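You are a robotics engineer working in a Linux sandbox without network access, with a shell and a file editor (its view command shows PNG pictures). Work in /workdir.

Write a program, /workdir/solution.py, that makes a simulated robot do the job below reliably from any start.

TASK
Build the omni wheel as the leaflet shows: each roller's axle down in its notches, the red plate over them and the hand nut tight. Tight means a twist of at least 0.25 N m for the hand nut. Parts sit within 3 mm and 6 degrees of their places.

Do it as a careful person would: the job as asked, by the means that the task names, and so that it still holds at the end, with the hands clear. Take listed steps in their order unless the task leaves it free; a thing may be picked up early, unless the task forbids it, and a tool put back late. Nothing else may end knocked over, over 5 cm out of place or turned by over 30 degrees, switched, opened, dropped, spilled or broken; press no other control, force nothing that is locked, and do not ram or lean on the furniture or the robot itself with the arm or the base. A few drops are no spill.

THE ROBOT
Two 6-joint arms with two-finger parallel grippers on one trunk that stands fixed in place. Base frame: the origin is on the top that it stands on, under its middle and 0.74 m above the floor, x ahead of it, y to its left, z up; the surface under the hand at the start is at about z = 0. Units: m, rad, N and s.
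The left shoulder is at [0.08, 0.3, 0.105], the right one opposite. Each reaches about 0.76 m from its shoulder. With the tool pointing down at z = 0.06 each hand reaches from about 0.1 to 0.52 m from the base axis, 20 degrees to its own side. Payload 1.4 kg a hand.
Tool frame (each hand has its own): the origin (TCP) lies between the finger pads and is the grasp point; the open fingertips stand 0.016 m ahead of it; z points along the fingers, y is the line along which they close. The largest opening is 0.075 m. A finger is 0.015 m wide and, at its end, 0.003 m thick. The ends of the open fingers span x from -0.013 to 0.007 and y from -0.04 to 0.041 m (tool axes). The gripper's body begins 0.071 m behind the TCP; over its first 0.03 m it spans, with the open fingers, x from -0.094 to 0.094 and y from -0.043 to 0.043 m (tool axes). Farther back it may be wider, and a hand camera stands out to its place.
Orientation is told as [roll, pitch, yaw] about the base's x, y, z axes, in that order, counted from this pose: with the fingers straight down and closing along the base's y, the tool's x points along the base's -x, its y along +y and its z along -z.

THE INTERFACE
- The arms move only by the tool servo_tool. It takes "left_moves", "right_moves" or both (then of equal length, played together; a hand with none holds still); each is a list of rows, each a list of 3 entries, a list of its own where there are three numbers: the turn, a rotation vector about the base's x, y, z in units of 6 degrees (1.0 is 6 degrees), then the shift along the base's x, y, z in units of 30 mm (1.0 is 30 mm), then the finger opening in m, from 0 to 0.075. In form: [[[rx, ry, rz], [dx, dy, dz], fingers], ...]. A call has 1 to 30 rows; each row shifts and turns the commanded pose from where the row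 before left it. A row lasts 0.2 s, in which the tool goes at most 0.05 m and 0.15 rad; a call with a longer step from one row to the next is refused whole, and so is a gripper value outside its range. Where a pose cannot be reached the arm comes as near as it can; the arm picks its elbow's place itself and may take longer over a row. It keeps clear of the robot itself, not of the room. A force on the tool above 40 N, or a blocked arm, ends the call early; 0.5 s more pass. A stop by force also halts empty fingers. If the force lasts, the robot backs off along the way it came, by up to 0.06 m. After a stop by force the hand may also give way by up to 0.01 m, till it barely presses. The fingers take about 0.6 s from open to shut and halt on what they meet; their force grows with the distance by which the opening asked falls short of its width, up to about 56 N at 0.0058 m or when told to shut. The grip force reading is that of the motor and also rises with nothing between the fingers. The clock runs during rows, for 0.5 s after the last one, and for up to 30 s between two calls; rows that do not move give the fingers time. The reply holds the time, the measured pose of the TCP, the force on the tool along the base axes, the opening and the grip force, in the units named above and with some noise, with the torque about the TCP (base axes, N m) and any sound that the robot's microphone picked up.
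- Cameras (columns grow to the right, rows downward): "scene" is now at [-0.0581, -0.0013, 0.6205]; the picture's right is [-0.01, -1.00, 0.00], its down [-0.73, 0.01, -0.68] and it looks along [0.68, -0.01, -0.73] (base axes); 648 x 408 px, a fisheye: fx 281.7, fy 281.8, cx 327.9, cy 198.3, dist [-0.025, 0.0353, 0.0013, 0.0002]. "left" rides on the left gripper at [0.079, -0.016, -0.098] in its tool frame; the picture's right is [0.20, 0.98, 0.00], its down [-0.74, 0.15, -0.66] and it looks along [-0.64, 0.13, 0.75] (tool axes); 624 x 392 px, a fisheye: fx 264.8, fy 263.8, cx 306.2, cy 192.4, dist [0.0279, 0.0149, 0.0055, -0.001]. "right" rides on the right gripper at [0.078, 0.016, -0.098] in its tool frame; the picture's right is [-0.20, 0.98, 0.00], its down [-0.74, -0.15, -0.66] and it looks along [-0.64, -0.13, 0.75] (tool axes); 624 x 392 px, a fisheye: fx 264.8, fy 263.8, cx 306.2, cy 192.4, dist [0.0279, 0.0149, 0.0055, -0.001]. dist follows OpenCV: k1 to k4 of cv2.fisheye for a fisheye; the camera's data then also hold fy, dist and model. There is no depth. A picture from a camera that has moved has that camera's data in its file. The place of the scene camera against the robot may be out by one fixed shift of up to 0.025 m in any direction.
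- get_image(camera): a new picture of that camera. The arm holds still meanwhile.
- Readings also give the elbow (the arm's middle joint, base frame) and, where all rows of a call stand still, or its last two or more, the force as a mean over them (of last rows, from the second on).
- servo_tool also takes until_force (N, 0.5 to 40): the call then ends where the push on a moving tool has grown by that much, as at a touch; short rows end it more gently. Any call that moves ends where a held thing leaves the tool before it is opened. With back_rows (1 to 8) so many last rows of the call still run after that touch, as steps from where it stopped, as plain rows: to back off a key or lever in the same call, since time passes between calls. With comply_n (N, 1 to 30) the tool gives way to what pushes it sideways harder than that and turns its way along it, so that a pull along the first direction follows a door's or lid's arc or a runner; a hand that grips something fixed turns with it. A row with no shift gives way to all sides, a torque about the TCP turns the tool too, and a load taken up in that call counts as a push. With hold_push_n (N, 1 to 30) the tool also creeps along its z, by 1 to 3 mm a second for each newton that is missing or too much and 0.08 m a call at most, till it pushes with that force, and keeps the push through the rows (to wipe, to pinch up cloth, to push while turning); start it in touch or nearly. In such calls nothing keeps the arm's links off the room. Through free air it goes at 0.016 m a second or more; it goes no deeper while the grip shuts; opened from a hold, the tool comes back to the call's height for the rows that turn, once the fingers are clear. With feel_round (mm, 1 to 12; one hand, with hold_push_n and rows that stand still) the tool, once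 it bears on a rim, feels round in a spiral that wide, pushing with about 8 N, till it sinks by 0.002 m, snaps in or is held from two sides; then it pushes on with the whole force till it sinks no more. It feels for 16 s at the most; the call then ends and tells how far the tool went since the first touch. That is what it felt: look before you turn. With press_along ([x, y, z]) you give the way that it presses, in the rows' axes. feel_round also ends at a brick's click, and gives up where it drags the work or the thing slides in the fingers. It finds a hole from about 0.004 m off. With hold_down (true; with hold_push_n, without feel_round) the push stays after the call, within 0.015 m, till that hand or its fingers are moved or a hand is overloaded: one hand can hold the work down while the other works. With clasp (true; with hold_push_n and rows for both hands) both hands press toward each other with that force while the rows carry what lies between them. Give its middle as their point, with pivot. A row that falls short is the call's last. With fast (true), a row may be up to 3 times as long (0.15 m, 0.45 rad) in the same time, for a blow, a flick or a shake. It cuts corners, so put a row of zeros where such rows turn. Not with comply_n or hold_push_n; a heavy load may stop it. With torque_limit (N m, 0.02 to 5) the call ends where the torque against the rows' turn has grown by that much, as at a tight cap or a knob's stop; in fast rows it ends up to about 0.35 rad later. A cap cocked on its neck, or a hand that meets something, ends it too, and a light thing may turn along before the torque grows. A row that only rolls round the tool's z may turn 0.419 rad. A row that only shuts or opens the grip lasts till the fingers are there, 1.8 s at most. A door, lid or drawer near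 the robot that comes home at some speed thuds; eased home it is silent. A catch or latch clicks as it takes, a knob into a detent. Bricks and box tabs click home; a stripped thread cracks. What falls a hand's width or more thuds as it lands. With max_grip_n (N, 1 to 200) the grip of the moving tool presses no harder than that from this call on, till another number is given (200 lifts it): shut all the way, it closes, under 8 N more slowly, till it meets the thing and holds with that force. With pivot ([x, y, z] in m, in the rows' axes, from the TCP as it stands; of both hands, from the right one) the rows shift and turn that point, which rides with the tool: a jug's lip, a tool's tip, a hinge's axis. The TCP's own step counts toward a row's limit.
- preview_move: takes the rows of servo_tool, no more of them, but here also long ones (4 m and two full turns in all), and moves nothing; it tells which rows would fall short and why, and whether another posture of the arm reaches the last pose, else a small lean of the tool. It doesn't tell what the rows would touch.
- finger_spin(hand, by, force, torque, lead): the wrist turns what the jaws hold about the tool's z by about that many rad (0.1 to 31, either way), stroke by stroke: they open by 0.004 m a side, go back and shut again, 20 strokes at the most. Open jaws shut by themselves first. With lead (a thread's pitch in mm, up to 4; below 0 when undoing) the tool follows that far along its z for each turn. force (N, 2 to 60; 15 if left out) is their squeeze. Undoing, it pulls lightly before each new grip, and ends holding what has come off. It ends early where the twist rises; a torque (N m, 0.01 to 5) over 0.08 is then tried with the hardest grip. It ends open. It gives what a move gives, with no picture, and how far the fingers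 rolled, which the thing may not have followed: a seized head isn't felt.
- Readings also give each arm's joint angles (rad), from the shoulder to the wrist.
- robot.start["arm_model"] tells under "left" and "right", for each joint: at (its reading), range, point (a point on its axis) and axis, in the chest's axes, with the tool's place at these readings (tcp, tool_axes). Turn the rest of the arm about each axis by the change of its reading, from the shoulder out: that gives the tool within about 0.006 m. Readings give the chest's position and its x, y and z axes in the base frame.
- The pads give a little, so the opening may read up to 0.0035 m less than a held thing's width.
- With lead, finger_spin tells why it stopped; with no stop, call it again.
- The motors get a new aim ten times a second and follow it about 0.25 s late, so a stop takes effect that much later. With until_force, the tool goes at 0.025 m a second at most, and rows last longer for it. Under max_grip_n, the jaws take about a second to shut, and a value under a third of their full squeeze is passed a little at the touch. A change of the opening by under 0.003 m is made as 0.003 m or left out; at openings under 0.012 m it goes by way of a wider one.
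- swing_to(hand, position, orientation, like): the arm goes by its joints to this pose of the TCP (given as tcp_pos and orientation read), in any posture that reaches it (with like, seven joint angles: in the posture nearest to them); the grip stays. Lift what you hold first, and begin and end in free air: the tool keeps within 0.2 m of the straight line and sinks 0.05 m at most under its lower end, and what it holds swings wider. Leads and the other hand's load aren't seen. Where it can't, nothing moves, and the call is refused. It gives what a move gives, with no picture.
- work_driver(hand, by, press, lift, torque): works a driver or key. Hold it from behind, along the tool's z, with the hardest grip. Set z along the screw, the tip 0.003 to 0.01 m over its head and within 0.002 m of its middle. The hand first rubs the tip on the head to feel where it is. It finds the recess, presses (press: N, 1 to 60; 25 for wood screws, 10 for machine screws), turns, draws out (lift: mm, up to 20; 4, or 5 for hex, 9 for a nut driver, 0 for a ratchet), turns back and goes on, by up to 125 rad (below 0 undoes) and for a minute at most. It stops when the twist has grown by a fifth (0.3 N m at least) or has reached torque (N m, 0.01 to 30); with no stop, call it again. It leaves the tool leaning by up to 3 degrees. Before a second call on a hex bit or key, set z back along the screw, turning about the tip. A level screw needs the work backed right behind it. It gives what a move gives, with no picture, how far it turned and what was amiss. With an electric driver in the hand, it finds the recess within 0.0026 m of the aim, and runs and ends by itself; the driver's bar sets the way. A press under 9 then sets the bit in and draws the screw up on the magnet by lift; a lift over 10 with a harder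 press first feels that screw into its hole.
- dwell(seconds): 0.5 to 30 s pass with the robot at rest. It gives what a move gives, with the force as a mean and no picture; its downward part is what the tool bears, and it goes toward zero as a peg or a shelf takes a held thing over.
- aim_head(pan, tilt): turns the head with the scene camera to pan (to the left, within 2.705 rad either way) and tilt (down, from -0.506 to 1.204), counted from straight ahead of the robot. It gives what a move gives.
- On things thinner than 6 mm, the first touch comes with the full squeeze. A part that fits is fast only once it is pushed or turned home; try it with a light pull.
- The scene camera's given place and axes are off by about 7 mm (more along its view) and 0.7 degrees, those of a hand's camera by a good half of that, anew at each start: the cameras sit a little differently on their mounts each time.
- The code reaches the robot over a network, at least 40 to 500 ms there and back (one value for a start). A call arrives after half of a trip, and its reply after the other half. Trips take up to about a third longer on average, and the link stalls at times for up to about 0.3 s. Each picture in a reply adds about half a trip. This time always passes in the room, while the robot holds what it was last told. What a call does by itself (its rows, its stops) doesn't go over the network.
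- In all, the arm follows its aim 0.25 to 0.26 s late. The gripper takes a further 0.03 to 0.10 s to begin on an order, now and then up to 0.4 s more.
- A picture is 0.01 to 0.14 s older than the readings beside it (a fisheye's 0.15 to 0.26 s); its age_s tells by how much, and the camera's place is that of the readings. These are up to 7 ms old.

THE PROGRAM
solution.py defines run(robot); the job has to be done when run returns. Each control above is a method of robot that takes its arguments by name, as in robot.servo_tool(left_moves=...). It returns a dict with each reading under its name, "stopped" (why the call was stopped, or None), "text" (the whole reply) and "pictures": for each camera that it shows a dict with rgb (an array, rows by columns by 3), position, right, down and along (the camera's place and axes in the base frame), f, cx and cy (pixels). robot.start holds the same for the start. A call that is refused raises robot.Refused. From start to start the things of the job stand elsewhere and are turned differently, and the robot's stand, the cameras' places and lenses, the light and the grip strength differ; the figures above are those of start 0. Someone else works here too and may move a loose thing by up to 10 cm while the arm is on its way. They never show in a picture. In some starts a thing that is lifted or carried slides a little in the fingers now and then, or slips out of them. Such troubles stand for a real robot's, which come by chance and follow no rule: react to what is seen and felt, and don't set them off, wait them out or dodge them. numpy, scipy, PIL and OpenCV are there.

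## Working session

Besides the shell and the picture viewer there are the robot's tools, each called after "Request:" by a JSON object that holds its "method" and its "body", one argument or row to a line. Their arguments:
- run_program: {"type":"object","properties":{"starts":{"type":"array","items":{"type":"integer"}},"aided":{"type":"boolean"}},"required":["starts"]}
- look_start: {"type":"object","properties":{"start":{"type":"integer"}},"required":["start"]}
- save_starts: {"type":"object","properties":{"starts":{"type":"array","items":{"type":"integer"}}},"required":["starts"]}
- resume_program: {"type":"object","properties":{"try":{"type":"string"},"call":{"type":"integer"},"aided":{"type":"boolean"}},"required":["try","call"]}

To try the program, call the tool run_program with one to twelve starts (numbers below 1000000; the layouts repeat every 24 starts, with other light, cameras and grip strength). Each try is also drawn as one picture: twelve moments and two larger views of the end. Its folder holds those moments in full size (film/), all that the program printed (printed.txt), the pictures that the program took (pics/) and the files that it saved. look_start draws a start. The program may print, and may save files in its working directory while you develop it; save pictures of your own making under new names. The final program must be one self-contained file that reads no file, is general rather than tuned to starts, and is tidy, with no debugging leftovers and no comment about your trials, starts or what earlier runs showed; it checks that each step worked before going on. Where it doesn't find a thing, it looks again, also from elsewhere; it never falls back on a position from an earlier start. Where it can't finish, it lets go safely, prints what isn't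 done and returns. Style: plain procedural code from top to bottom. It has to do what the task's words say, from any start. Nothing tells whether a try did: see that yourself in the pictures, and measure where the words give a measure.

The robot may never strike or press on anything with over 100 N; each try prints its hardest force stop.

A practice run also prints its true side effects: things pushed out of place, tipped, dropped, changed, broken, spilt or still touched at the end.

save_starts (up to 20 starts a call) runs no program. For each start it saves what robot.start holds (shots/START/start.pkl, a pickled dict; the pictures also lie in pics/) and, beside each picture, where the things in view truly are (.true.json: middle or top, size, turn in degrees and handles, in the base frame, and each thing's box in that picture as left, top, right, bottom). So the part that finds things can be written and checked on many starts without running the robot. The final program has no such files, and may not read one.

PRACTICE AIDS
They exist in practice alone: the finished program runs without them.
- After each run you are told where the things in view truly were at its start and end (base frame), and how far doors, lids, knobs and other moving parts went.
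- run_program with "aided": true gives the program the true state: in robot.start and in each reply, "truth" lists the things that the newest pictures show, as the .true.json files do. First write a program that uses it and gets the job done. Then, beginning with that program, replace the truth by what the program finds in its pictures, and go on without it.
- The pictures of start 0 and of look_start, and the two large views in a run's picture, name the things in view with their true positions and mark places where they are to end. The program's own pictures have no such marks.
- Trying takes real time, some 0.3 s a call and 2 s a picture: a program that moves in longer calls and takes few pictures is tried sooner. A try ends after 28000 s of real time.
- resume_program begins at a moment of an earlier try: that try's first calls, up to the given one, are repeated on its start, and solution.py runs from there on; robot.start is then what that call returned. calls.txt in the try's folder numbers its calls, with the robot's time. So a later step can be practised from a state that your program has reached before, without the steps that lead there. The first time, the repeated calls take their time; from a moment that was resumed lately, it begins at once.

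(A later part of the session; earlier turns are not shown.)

View /workdir/dev/m.png

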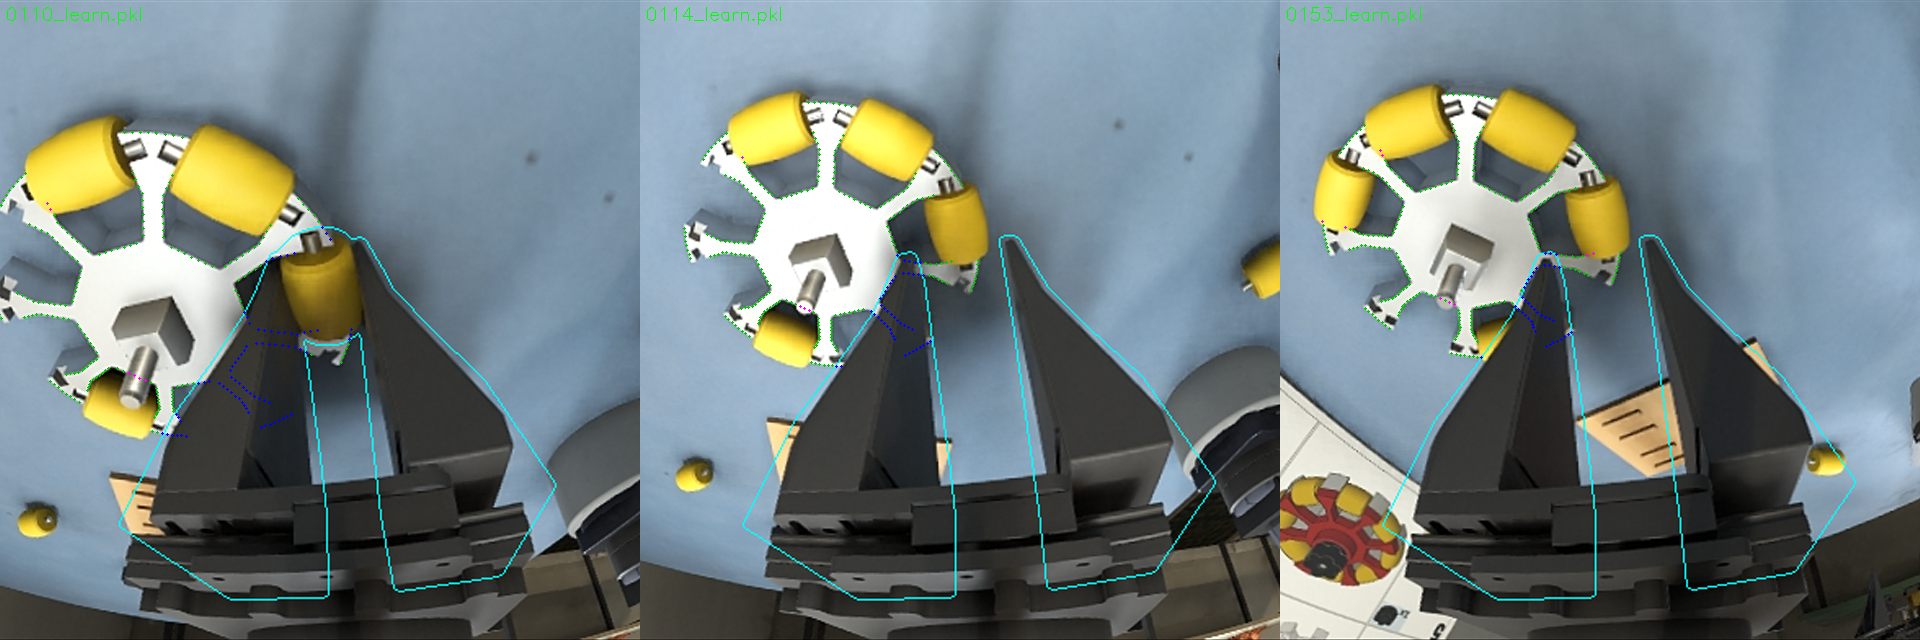

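```bash
cd /workdir && wc -l src/*.py && cat src/a_geometry.py src/b_vision.py
```

```text
  232 src/a_geometry.py
  283 src/b_vision.py
  213 src/c_motion.py
  223 src/d_look.py
  224 src/e_job.py
   60 src/z_dev.py
 1235 total
"""Builds the omni wheel: eight rollers into the hub, the red plate over them, the hand nut tight.

The head camera tells roughly where things lie. The hand cameras measure them by fitting their
outlines, and each such measurement also corrects the arm's joint readings. Poses are 4 x 4
matrices in the base frame unless a name says otherwise; units are m, rad and N.
"""
import cv2
import numpy as np
from numpy.linalg import inv, norm
from scipy.ndimage import map_coordinates
from scipy.sparse.csgraph import dijkstra
from scipy.spatial.transform import Rotation

MM = 0.001
DEG = np.pi / 180
X, Y, Z = np.eye(3)

# The parts. A roller's frame is at its middle, with x along the axle; the others' at their foot.
ROLLER_RADIUS = 12 * MM
WHEEL_RADIUS = 66 * MM
HUB_TOP = 16.3 * MM
POST_TOP = 31.5 * MM
STUD_TOP = 52 * MM
SEAT_RADIUS = 57.9 * MM
SEAT_HEIGHT = 13.6 * MM
PLATE_TOP = 7.3 * MM
BOSS_TOP = 18 * MM
NUT_TOP = 18 * MM
THREAD_PITCH = 1.25 * MM
LEAFLET = np.array([0.21, 0.147, 0.262])  # half its width, how far it leans back, its height
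REST_HEIGHT = {"roller": ROLLER_RADIUS, "hub": 0, "plate": 0, "nut": 0}
SEEN_HEIGHT = {"roller": ROLLER_RADIUS, "hub": HUB_TOP, "plate": PLATE_TOP / 2, "nut": NUT_TOP / 2}
RADIUS = {"roller": 22 * MM, "hub": WHEEL_RADIUS, "plate": WHEEL_RADIUS, "nut": 20 * MM}
GRIP_WIDTH = {"roller": 24 * MM, "plate": 41 * MM, "nut": 36 * MM}
SYMMETRY = {"roller": 180 * DEG, "hub": 45 * DEG, "plate": 45 * DEG, "nut": 60 * DEG}

# The arms. Joints: base, shoulder, elbow, wrist pitch, wrist swing, roll.
DOWN = np.diag([-1.0, 1, -1])
WRIST_TO_TOOL = np.array([0.044, 0, 0.1663])
JOINT_LOW = np.array([-2.5, -1.45, -1.23, -3.0, -1.45, -2.04])
JOINT_HIGH = np.array([2.5, 2.0, 1.42, -0.05, 1.45, 2.04])
JOINT_LEVERS = np.array([0.45, 0.45, 0.35, 0.25, 0.18, 0.1])
WHOLE_TABLE = (np.array([0.35, -0.05]), 0.75)  # middle and half width of the square that the arms can reach
WIDE_OPEN = 0.075
HOVER = 0.05


# ---------------------------------------------------------------- poses and kinematics

def turn(axis, angle):
    """Rotation matrix, or one for each of several angles."""
    return Rotation.from_rotvec(np.multiply.outer(angle, axis)).as_matrix()


def pose(rotation=np.eye(3), at=(0, 0, 0)):
    """Pose matrix, or one for each of several rotations or places."""
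    result = np.zeros(np.broadcast_shapes(np.shape(rotation)[:-2], np.shape(at)[:-1]) + (4, 4))
    result[..., :3, :3], result[..., :3, 3], result[..., 3, 3] = rotation, at, 1
    return result


def from_vector(vector):
    return pose(Rotation.from_rotvec(vector[3:]).as_matrix(), vector[:3])


def to_vector(frame):
    return np.r_[frame[:3, 3], Rotation.from_matrix(frame[:3, :3]).as_rotvec()]


def apply(frame, points):
    """Where points lie that are given in a frame, or in each of several frames."""
    origin = frame[:3, 3] if frame.ndim == 2 else frame[:, None, :3, 3]
    return np.asarray(points) @ np.swapaxes(frame[..., :3, :3], -1, -2) + origin


def raised(frame, height):
    return pose(at=height * Z) @ frame


def heading(frame):
    return np.arctan2(frame[1, 0], frame[0, 0])


def wrap(angle, period):
    return (angle + period / 2) % period - period / 2


def unit(vectors):
    return vectors / (norm(vectors, axis=-1, keepdims=True) + 1e-12)


def difference(start, end):
    """The shift and the turn, along the base axes, that lead from one pose to another."""
    return end[:3, 3] - start[:3, 3], to_vector(end @ inv(start))[3:]


def between(start, end, share):
    shift, spin = difference(start, end)
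    return pose(turn(spin, share) @ start[:3, :3], start[:3, 3] + share * shift)


def combinations(*values):
    """Every combination of the given values, as one flat array for each."""
    return [grid.ravel() for grid in np.meshgrid(*values, indexing="ij")]


def link_frames(arm, joints):
    """The frames of upper arm, forearm, wrist and tool."""
    base, shoulder, elbow, pitch, swing, roll = np.transpose(joints)
    upper = pose(turn(Z, base), arm["base"]) @ pose(turn(Y, shoulder), (0.02, 0, 0.105))
    fore = upper @ pose(turn(Y, elbow), (0, 0, 0.264))
    wrist = fore @ pose(turn(Y, pitch), (0.245, 0, 0.06))
    hand = wrist @ pose(turn(X, swing) @ turn(Z, roll) @ DOWN, (0, 0, -0.074))
    return upper, fore, wrist, hand @ pose(at=WRIST_TO_TOOL)


def joints_for(arm, tool):
    """The joint angles for one or several tool poses; out of reach, those of the stretched arm."""
    x, y, z = np.transpose(tool[..., :3, 3] - tool[..., :3, :3] @ WRIST_TO_TOOL - arm["base"])
    base = np.arctan2(y, x)
    rest = turn(Z, -base) @ tool[..., :3, :3] @ DOWN
    lean = np.arctan2(rest[..., 0, 2], rest[..., 2, 2])
    swing = -np.arcsin(np.clip(rest[..., 1, 2], -1, 1))
    roll = np.arctan2(rest[..., 1, 0], rest[..., 1, 1])
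    ahead, up = np.hypot(x, y) - 0.02 + 0.074 * np.sin(lean), z - 0.105 + 0.074 * np.cos(lean)
    upper, fore = 0.264, np.hypot(0.245, 0.06)
    span = np.clip(np.hypot(ahead, up), 0.02, upper + fore - 1e-6)
    shoulder = np.arctan2(ahead, up) - np.arccos((upper**2 + span**2 - fore**2) / (2 * upper * span))
    elbow = np.arccos((span**2 - upper**2 - fore**2) / (2 * upper * fore)) - np.arctan2(0.245, 0.06)
    return np.stack([base, shoulder, elbow, lean - shoulder - elbow, swing, roll], axis=-1)


# ---------------------------------------------------------------- shapes and their outlines
# A solid is a list of convex point clouds. An outline is a pair of arrays, points and tangents,
# that runs anticlockwise round the thing as the camera sees it.

def prism(corners, low, high):
    return np.vstack([np.c_[corners, np.full(len(corners), z)] for z in (low, high)])


def circle(radius, centre=(0, 0)):
    angles = np.arange(48) * 7.5 * DEG
    return radius * np.c_[np.cos(angles), np.sin(angles)] + centre


def spoke_corners():
    """The corners of each of the eight spokes, from its root round its end and back to its root."""
    side = np.array([[31.0, 9.35, 0], [44.85, 15.45, 0], [64.2, 15.45, 0]]) * MM
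    other_side = (side * (1, -1, 1))[::-1] @ turn(Z, 45 * DEG).T
    spoke = np.vstack([side, turn(Z, 22.5 * DEG) @ X * WHEEL_RADIUS, other_side])
    return [spoke @ turn(Z, k * 45 * DEG).T for k in range(8)]


def solid(kind):
    if kind == "roller":
        profile = [(x, 12 - 1.35 * (x / 13.7) ** 2) for x in np.linspace(-13.7, 13.7, 11)]
        profile += [(-15.2, 8.9), (15.2, 8.9)]
        return [np.vstack([np.c_[np.full(48, x), circle(radius)] for x, radius in profile]) * MM]
    if kind == "nut":
        lobes = [prism(circle(6 * MM, centre), 4.5 * MM, NUT_TOP) for centre in circle(14 * MM)[::8]]
        return lobes + [prism(circle(15 * MM), 0, NUT_TOP), prism(circle(16 * MM), 0, 4.5 * MM)]
    spokes = np.array(spoke_corners())[..., :2]
    faces = [*spokes[:, [0, 1, 5, 6]], *spokes[:, 1:6], np.vstack(spokes[:, [0, 6]])]
    return [prism(face, 0, PLATE_TOP) for face in faces] + [prism(circle(20.5 * MM), 0, BOSS_TOP)]


def along_lines(lines, spacing):
    """The outline that follows some lines, each given by its corners."""
    points, tangents = [], []
    for corners in lines:
        corners = np.asarray(corners, float)
        steps = np.diff(corners, axis=0)
        way = np.r_[0, np.cumsum(norm(steps, axis=1))]
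        stops = np.linspace(0, way[-1], max(3, round(way[-1] / spacing)))[1:-1]
        points.append(np.stack([np.interp(stops, way, column) for column in corners.T], axis=1))
        tangents.append(unit(steps)[np.searchsorted(way, stops) - 1])
    return np.vstack(points), np.vstack(tangents)


def silhouette(pieces, eye):
    """The outline of a solid as seen from a point in its own frame."""
    back = unit(eye)
    right = unit(np.cross(np.eye(3)[np.argmin(abs(back))], back))
    axes = np.array([right, np.cross(back, right), back])

    def flatten(points):
        local = (points - eye) @ axes.T
        return (400 - 4000 * norm(eye) * local[:, :2] / local[:, 2:]).astype(np.float32)

    cover, lines = np.zeros((800, 800), np.uint8), []
    for piece in pieces:
        rim = piece[cv2.convexHull(flatten(piece), returnPoints=False)[:, 0]]
        cv2.fillConvexPoly(cover, np.int32(flatten(rim).round()), 1)
        lines.append(np.vstack([rim, rim[:1]]))
    points, tangents = along_lines(lines, 1.2 * MM)
    outside = points + 0.7 * MM * unit(np.cross(tangents, eye - points))
    free = sample(cover, flatten(outside)) < 0.5
    return points[free], tangents[free]


def outline_of(kind):
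    """A function that gives a part's outline for a place of the eye. The hub's is that of its top."""
    if kind != "hub":
        pieces = solid(kind)
        return lambda eye: silhouette(pieces, eye)
    lines = []
    for a, b, c, tip, d, e, f in np.array(spoke_corners()) + HUB_TOP * Z:
        lines += [(a, b, (b + c) / 2), (c, tip, d), ((d + e) / 2, e, f), (f, turn(Z, 45 * DEG) @ a)]
    edges = along_lines(lines, 2 * MM)
    return lambda eye: edges


def finger_outline(opening):
    """The edges of the parted fingers that a hand camera sees against the table, in the tool frame."""
    finger = np.array([[7, 22.5, -45], [7, 7.9, -10.5], [7, 3.6, 13], [7, 2.4, 16], [7, 0, 16],
                       [-4.5, -0.1, 13], [-16.9, 0.15, 0], [-32.2, 1.3, -16]]) * MM + opening / 2 * Y
    lines = [finger[:3], finger[3:5], finger[3:5], finger[5:]]
    return along_lines(lines + [line[::-1] * (1, -1, 1) for line in lines], 2.5 * MM)


def finger_solid(opening):
    sections = []
    for back, thickness, z in [(-4, 3, 16), (-17, 6, 0), (-28, 8, -10.5), (-45, 15, -28), (-55, 23, -45), (-55, 30, -71)]:
        sections.append(np.c_[(*combinations([back, 7], [0, thickness]), np.full(4, z))] * MM + opening / 2 * Y)
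    return [np.vstack(pair) * (1, side, 1) for pair in zip(sections, sections[1:]) for side in (1, -1)]


def seat_of(index):
    """The pose of a seated roller in the hub's frame."""
    return pose(turn(Z, index * 45 * DEG)) @ pose(turn(Z, 90 * DEG), (SEAT_RADIUS, 0, SEAT_HEIGHT))


# ---------------------------------------------------------------- pictures

def stated_camera(picture):
    axes = np.transpose([picture["right"], picture["down"], picture["along"]])
    return pose(Rotation.from_matrix(axes).as_matrix(), picture["position"])


def prepare(picture, camera, close=False):
    """Adds colour masks to a picture, and for each kind of part a layer in which it is bright."""
    rgb = picture["rgb"].astype(np.float32)
    red, green, blue = cv2.split(rgb)
    low, high = np.minimum(np.minimum(red, green), blue), np.maximum(np.maximum(red, green), blue)
    view = dict(picture, camera=camera, close=close, warm=red - blue, hub=(low + red) / 2, nut=low - 1.5 * high,
                roller=green - blue - np.maximum(red - green, 0), plate=red - 1.25 * green + 0.25 * blue)
    red, green, blue = cv2.split(cv2.GaussianBlur(rgb, (0, 0), 0.7))
    view["bright"] = high = np.maximum(np.maximum(red, green), blue)
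    view["yellow"] = (2 * green - blue - high > 0.22 * high + 4) & (red > 0.95 * green)
    view["red"] = (red - green > 0.3 * high + 4) & (green - blue < 0.18 * high)
    blueness = (blue - red) / (high + 10)
    view["blue"] = blueness > 0.6 * np.percentile(blueness, 97)
    view["table"] = view["blue"] | (blue > 245) & (blue > red - 2)
    view["hidden"] = np.zeros(high.shape, bool)
    return view


def project(view, points):
    """The pixels at which a fisheye picture shows some points."""
    x, y, z = np.moveaxis(apply(inv(view["camera"]), points), -1, 0)
    off_axis = np.hypot(x, y) + 1e-12
    angle = np.arctan2(off_axis, z)
    scale = angle * np.polyval([*view["dist"][::-1], 1], np.minimum(angle, 1.7) ** 2) / off_axis
    return np.stack([view["cx"] + view["f"] * scale * x, view["cy"] + view["fy"] * scale * y], axis=-1)


def on_plane(view, pixels, height):
    """The points at a given height that some pixels show."""
    flat = (np.asarray(pixels) - (view["cx"], view["cy"])) / (view["f"], view["fy"])
    angles = np.linspace(0, 1.7, 400)
    radii = angles * np.polyval([*view["dist"][::-1], 1], angles**2)
    angle = np.interp(norm(flat, axis=-1, keepdims=True), radii, angles)
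    rays = np.concatenate([unit(flat) * np.sin(angle), np.cos(angle)], axis=-1) @ view["camera"][:3, :3].T
    eye = view["camera"][:3, 3]
    return eye + rays * (height - eye[2]) / np.minimum(rays[..., 2:], -1e-3)


def sample(layer, pixels, outside=0.0):
    places = np.reshape(pixels, (-1, 2)).T[::-1]
    return map_coordinates(layer, places, float, order=1, cval=outside).reshape(np.shape(pixels)[:-1])


def blurred(layer, pixels):
    return cv2.GaussianBlur(np.float32(layer), (0, 0), pixels)


def disc(radius):
    return cv2.getStructuringElement(cv2.MORPH_ELLIPSE, (2 * radius + 1, 2 * radius + 1))


def grown(mask, pixels):
    return cv2.dilate(np.uint8(mask), disc(pixels)) > 0


def mask_of(view, frame, pieces):
    """The pixels that a solid covers."""
    mask = np.zeros(view["hidden"].shape, np.uint8)
    for piece in pieces:
        cv2.fillConvexPoly(mask, cv2.convexHull(np.int32(project(view, apply(frame, piece)).round())), 1)
    return mask > 0


def in_picture(view, frame, points, tangents):
    """An outline's pixels and its outward normals there."""
    pixels = project(view, apply(frame, points))
    ahead = unit(project(view, apply(frame, points + 1e-4 * tangents)) - pixels)
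    return pixels, np.c_[-ahead[:, 1], ahead[:, 0]]


def find_edges(layer, pixels, normals, reach):
    """How far along each normal the layer falls most steeply, and by how much it falls there."""
    offsets = np.arange(-reach - 1, reach + 1.01, 0.25)
    profiles = sample(layer, pixels[:, None] + offsets[:, None] * normals[:, None], np.nan)
    falls, offsets = np.nan_to_num(profiles[:, :-4] - profiles[:, 4:]), offsets[2:-2]
    best = np.argmax(falls * np.exp(-0.5 * (offsets / reach) ** 2), axis=1)
    steepest = falls[np.arange(len(best)), best]
    weights = np.maximum(falls - 0.5 * steepest[:, None], 0) * (abs(offsets - offsets[best, None]) < 1.6)
    return weights @ offsets / (weights.sum(axis=1) + 1e-9), steepest


def fit_outline(view, layer, outline, guess, spread, reaches=(5, 3, 2, 1.5, 1.5), ignore=False):
    """Moves a pose, by about the spread along and about its own axes, till its outline lies on edges.

    Gives the pose, its covariance, the share of the outline in sight, and how much of that fits.
    """
    frame, prior = guess, np.diag(1 / np.square(spread))
    for reach in reaches:
        points, tangents = outline(apply(inv(frame), view["camera"][:3, 3]))
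        pixels, normals = in_picture(view, frame, points, tangents)
        offsets, falls = find_edges(view[layer], pixels, normals, reach)
        in_sight = sample(view["hidden"] | ignore, pixels, 1) == 0
        usable = in_sight * np.clip(falls / 4 - 0.5, 0, 1)
        slopes = np.stack([np.sum((project(view, apply(frame, points + 1e-5 * axis)) - pixels) * normals, axis=1)
                           for axis in (X, Y, Z)], axis=1) / 1e-5
        slopes = np.c_[slopes, np.cross(points, slopes)]
        moved, step = to_vector(inv(guess) @ frame), np.zeros(6)
        for tolerance in reach / np.array([1, 2, 3, 4, 4]):
            weighted = slopes.T * usable / (1 + ((offsets - slopes @ step) / tolerance) ** 2) / tolerance**2
            covariance = inv(weighted @ slopes + prior)
            step = covariance @ (weighted @ offsets - prior @ moved)
        frame = frame @ from_vector(step)
    fitting = (usable > 0.3) & (abs(offsets - slopes @ step) < 0.7)
    return {"pose": frame, "covariance": covariance, "seen": in_sight.mean(),
            "fit": fitting.sum() / max(in_sight.sum(), 20)}


# ---------------------------------------------------------------- finding parts in a picture

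def has_colour(view, kind, frame):
    inside = mask_of(view, frame, solid(kind)) & ~view["hidden"]
    if inside.sum() < 12:
        return False
    if kind == "nut":
        around = np.median(view["bright"][grown(inside, 5) & ~inside & ~view["hidden"]])
        dark_grey = (view["bright"] < 0.85 * around) & (abs(view["warm"]) < 0.35 * view["bright"] + 5)
        return dark_grey[inside].mean() > 0.5
    if kind == "roller":
        return view["yellow"][inside].mean() > 0.15
    return (view["red"][inside].mean() > 0.4) == (kind == "plate")


def measure(view, kind, guess, reaches=(5, 3, 2, 1.5, 1.5)):
    """Fits a part that rests near a guessed pose. The head camera is too far to tell height and tilt."""
    height, tilt = (8 * MM, 4 * DEG) if view["close"] else (1 * MM, 0.3 * DEG)
    in_front = grown(view["yellow"] | view["red"], 2) if kind == "hub" else False
    spread = [20 * MM, 20 * MM, height, tilt, tilt, 20 * DEG]
    thing = fit_outline(view, kind, outline_of(kind), guess, spread, reaches, in_front)
    return dict(thing, kind=kind, fit=thing["fit"] * has_colour(view, kind, thing["pose"]))


def believable(thing):
    return thing["fit"] > 0.62 and thing["seen"] > (0.15 if thing["kind"] == "hub" else 0.3)


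def apart(thing, other):
    return norm(thing["pose"][:2, 3] - other["pose"][:2, 3])


def table_grid(middle, half, step, height=0.0):
    offsets = np.arange(-half, half + step / 2, step)
    x, y = np.meshgrid(middle[0] + offsets, middle[1] + offsets, indexing="ij")
    return np.dstack([x, y, np.full_like(x, height)])


def likely_places(view, kind, middle, half, foot):
    """Places near the middle that show eight spokes, or a blob of a small part's size; best first."""
    grid = table_grid(middle, half + RADIUS[kind], 2 * MM, foot + SEEN_HEIGHT[kind])
    pixels = project(view, grid)
    known = sample(view["hidden"], pixels, 1) == 0
    plan = sample(view[kind], pixels)
    if kind in ("hub", "plate"):
        x, y, _ = np.moveaxis(table_grid((0, 0), WHEEL_RADIUS, 2 * MM), -1, 0)
        pattern = np.exp(8j * np.arctan2(y, x)) * (abs(np.hypot(x, y) - 50 * MM) < 16 * MM)
        signs = np.tanh((plan - blurred(plan * known, 6) / (blurred(known, 6) + 1e-4)) / 15) * known
        match = np.hypot(cv2.filter2D(signs, -1, pattern.real), cv2.filter2D(signs, -1, pattern.imag))
        strength = match / abs(pattern).sum() / 0.09
    else:
        strength = blurred(cv2.morphologyEx(blurred(plan, 2), cv2.MORPH_TOPHAT, disc(15)) * known, 4) / 10
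    peaks = (strength > 1) & (strength == cv2.dilate(strength, np.ones((11, 11))))
    return grid[peaks][np.argsort(-strength[peaks])][:3 if kind in ("hub", "plate") else 16]


def find_parts(view, kind, middle, half, foot=0.0):
    """What may be parts of a kind within a square of the table, the best fitting first."""
    outline, found = outline_of(kind), []
    downhill = -np.dstack(np.gradient(blurred(view[kind], 1.2 if view["close"] else 0.6))[::-1])
    downhill /= norm(downhill, axis=-1, keepdims=True) + 4
    shifts = table_grid((0, 0), (18 if view["close"] and kind != "roller" else 6) * MM, 1.5 * MM).reshape(-1, 3)
    for x, y, _ in likely_places(view, kind, middle, half, foot):
        guesses = []
        for guess in pose(turn(Z, np.arange(12) / 12 * SYMMETRY[kind]), (x, y, foot + REST_HEIGHT[kind])):
            pixels, normals = in_picture(view, guess, *outline(apply(inv(guess), view["camera"][:3, 3])))
            moves = project(view, guess[:3, 3] + shifts) - project(view, guess[:3, 3])
            slopes = cv2.remap(downhill, np.float32(pixels + moves[:, None]), None, cv2.INTER_LINEAR)
            contrasts = np.sum(slopes * normals, axis=-1).mean(axis=1)
            guesses.append((contrasts.max(), pose(at=shifts[contrasts.argmax()]) @ guess))
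        guess = max(guesses, key=lambda scored: scored[0])[1]
        reaches = (7, 5, 3, 2, 1.5, 1.5) if view["close"] else (2, 1.5, 1.5)
        thing = dict(measure(view, kind, guess, reaches), foot=foot)
        if thing["fit"] > 0.4:
            found.append(thing)
    found.sort(key=lambda thing: -thing["fit"])
    return [thing for k, thing in enumerate(found) if all(apart(thing, other) > 18 * MM for other in found[:k])]


def square_turn(view, thing):
    """The turn, 0 or 45 degrees, that lays a hub's or plate's x axis square to its post or hole."""
    squares = [(10 * MM, HUB_TOP), (7.5 * MM, POST_TOP)] if thing["kind"] == "hub" else [(10.1 * MM, BOSS_TOP)]
    corners = np.array([[1, 1], [-1, 1], [-1, -1], [1, -1], [1, 1]])
    edges = along_lines([np.c_[half * corners, np.full(5, height)] for half, height in squares], 1 * MM)
    contrasts = []
    for angle in (0, 45 * DEG):
        pixels, normals = in_picture(view, thing["pose"] @ pose(turn(Z, angle)), *edges)
        layer = view[thing["kind"]]
        contrasts.append(np.sqrt(abs(sample(layer, pixels + normals) - sample(layer, pixels - normals))).mean())
    print("square", thing["kind"], np.round(contrasts, 2))  #DBG
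    return 45 * DEG * np.argmax(contrasts)


# ---------------------------------------------------------------- the room, from the head camera

def true_head_camera(view, bases):
    """The head camera's pose, corrected by the edges of the plates that the arms stand on."""
    eye = view["camera"][:3, 3]
    edge = np.array([[36, 45, 0], [36, 100, 0], [-36, 100, 0], [-36, 45, 0]]) * MM
    lines = [base - eye - np.sign(base[1]) * edge[k:k + 2] for base in bases for k in range(3)]
    edges = along_lines(lines, 5 * MM)
    found = fit_outline(view, "warm", lambda _: edges, pose(at=eye), [20 * MM] * 3 + [0.4 * DEG] * 3,
                        (14, 10, 6, 3, 2, 1.5))
    return pose(at=eye) @ inv(found["pose"]) @ view["camera"] if found["fit"] > 0.5 else view["camera"]


def leaflet_points(across, up):
    """Points on the leaflet's printed side; across runs from -1 to 1 and up from 0 to 1."""
    return np.stack(np.broadcast_arrays(across, up, up), axis=-1) * LEAFLET + 2 * MM * Z


def find_leaflet(view):
    """The pose of the leaflet's lower edge. It is a white, printed board that leans back on the blue table."""
    x, y, yaw = combinations(np.arange(0.15, 0.8, 0.02), np.arange(-0.55, 0.56, 0.02), np.arange(-170, -9, 5) * DEG)
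    guesses = pose(turn(Z, yaw), np.c_[x, y, 0 * x])
    paper = view["hub"] + 2 * np.minimum(view["warm"], 0)
    view["paper"] = cv2.morphologyEx(paper, cv2.MORPH_CLOSE, np.ones((3, 3), np.uint8))
    paper, ink, table = blurred(view["paper"], 1.5) / 100, blurred(view["yellow"] | view["red"], 5), view["blue"]
    across, up = np.linspace(-0.9, 0.9, 6), np.linspace(0.1, 0.9, 4)

    def rim(side, foot):
        return np.vstack([leaflet_points(across, foot), leaflet_points(across, 1 - foot),
                          leaflet_points(side, up), leaflet_points(-side, up)])

    def at(layer, points):
        return sample(layer, project(view, apply(guesses, points)))

    score = 4 * at(ink, leaflet_points(*combinations([-0.6, -0.1, 0.3, 0.7], [0.25, 0.7]))).mean(axis=1)
    score += (at(table, leaflet_points(across, -0.08)) - at(table, leaflet_points(across, 0.08))).mean(axis=1)
    likely = np.argsort(-score)[:6000]
    guesses = guesses[likely]
    score = score[likely] + 3 * np.tanh(at(paper, rim(0.94, 0.04)) - at(paper, rim(1.1, -0.07))).mean(axis=1)
    edges = along_lines([leaflet_points([-1, 1, 1, -1, -1], [0, 0, 1, 1, 0])], 10 * MM)
    spread = [30 * MM, 30 * MM, 3 * MM, 0.4 * DEG, 0.4 * DEG, 10 * DEG]
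    fits = [fit_outline(view, "paper", lambda _: edges, guess, spread, (8, 5, 3, 2, 2))
            for guess in guesses[np.argsort(-score)[:6]]]
    found = max(fits, key=lambda fit: fit["fit"])
    if found["fit"] < 0.6:
        return None
    return pose(turn(Z, heading(found["pose"])), found["pose"][:3, 3] * (1, 1, 0))


def leaflet_mask(view, leaflet):
    front = along_lines([leaflet_points([-1, 1, 1, -1, -1], [0, 0, 1, 1, 0])], 10 * MM)[0]
    mask = np.zeros(view["hidden"].shape, np.uint8)
    cv2.fillPoly(mask, [np.int32(project(view, apply(leaflet, front)))], 1)
    return mask > 0


def find_table(view, leaflet):
    """The table's edges as outward normals and distances; the first is the one along the wall."""
    grid = table_grid((0.4, 0), 1.1, 5 * MM)
    pixels = project(view, grid)
    outward = -np.dstack(np.gradient(blurred(sample(view["table"], pixels), 2)))
    on_edge = (norm(outward, axis=-1) > 0.03) & ~grown(sample(view["hidden"], pixels, 1) > 0, 3)
    inside = grid[~grown(sample(view["blue"], pixels) < 0.5, 3)]

    def edge(normal):
        steps = np.percentile(inside @ normal, 98) + np.arange(0, 0.4, 0.01)
        votes = np.histogram(grid[on_edge] @ normal, steps, weights=outward[on_edge] @ normal[:2])[0]
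        return votes.max(), steps[votes.argmax()] + 5 * MM

    rectangles = [turn(Z, heading(leaflet) + (angle + np.arange(4) * 90) * DEG) @ X for angle in range(50, 131)]
    normals = max(rectangles, key=lambda rectangle: sum(edge(normal)[0] for normal in rectangle))
    support, distances = np.transpose([edge(normal) for normal in normals])
    print("table", np.round(support), np.round(distances, 2), np.round(normals[0], 2))  #DBG
    return normals, np.where(support > 8, distances, [normals[0] @ leaflet[:3, 3] + 0.25, 1.5, 1.5, 1.5])
```

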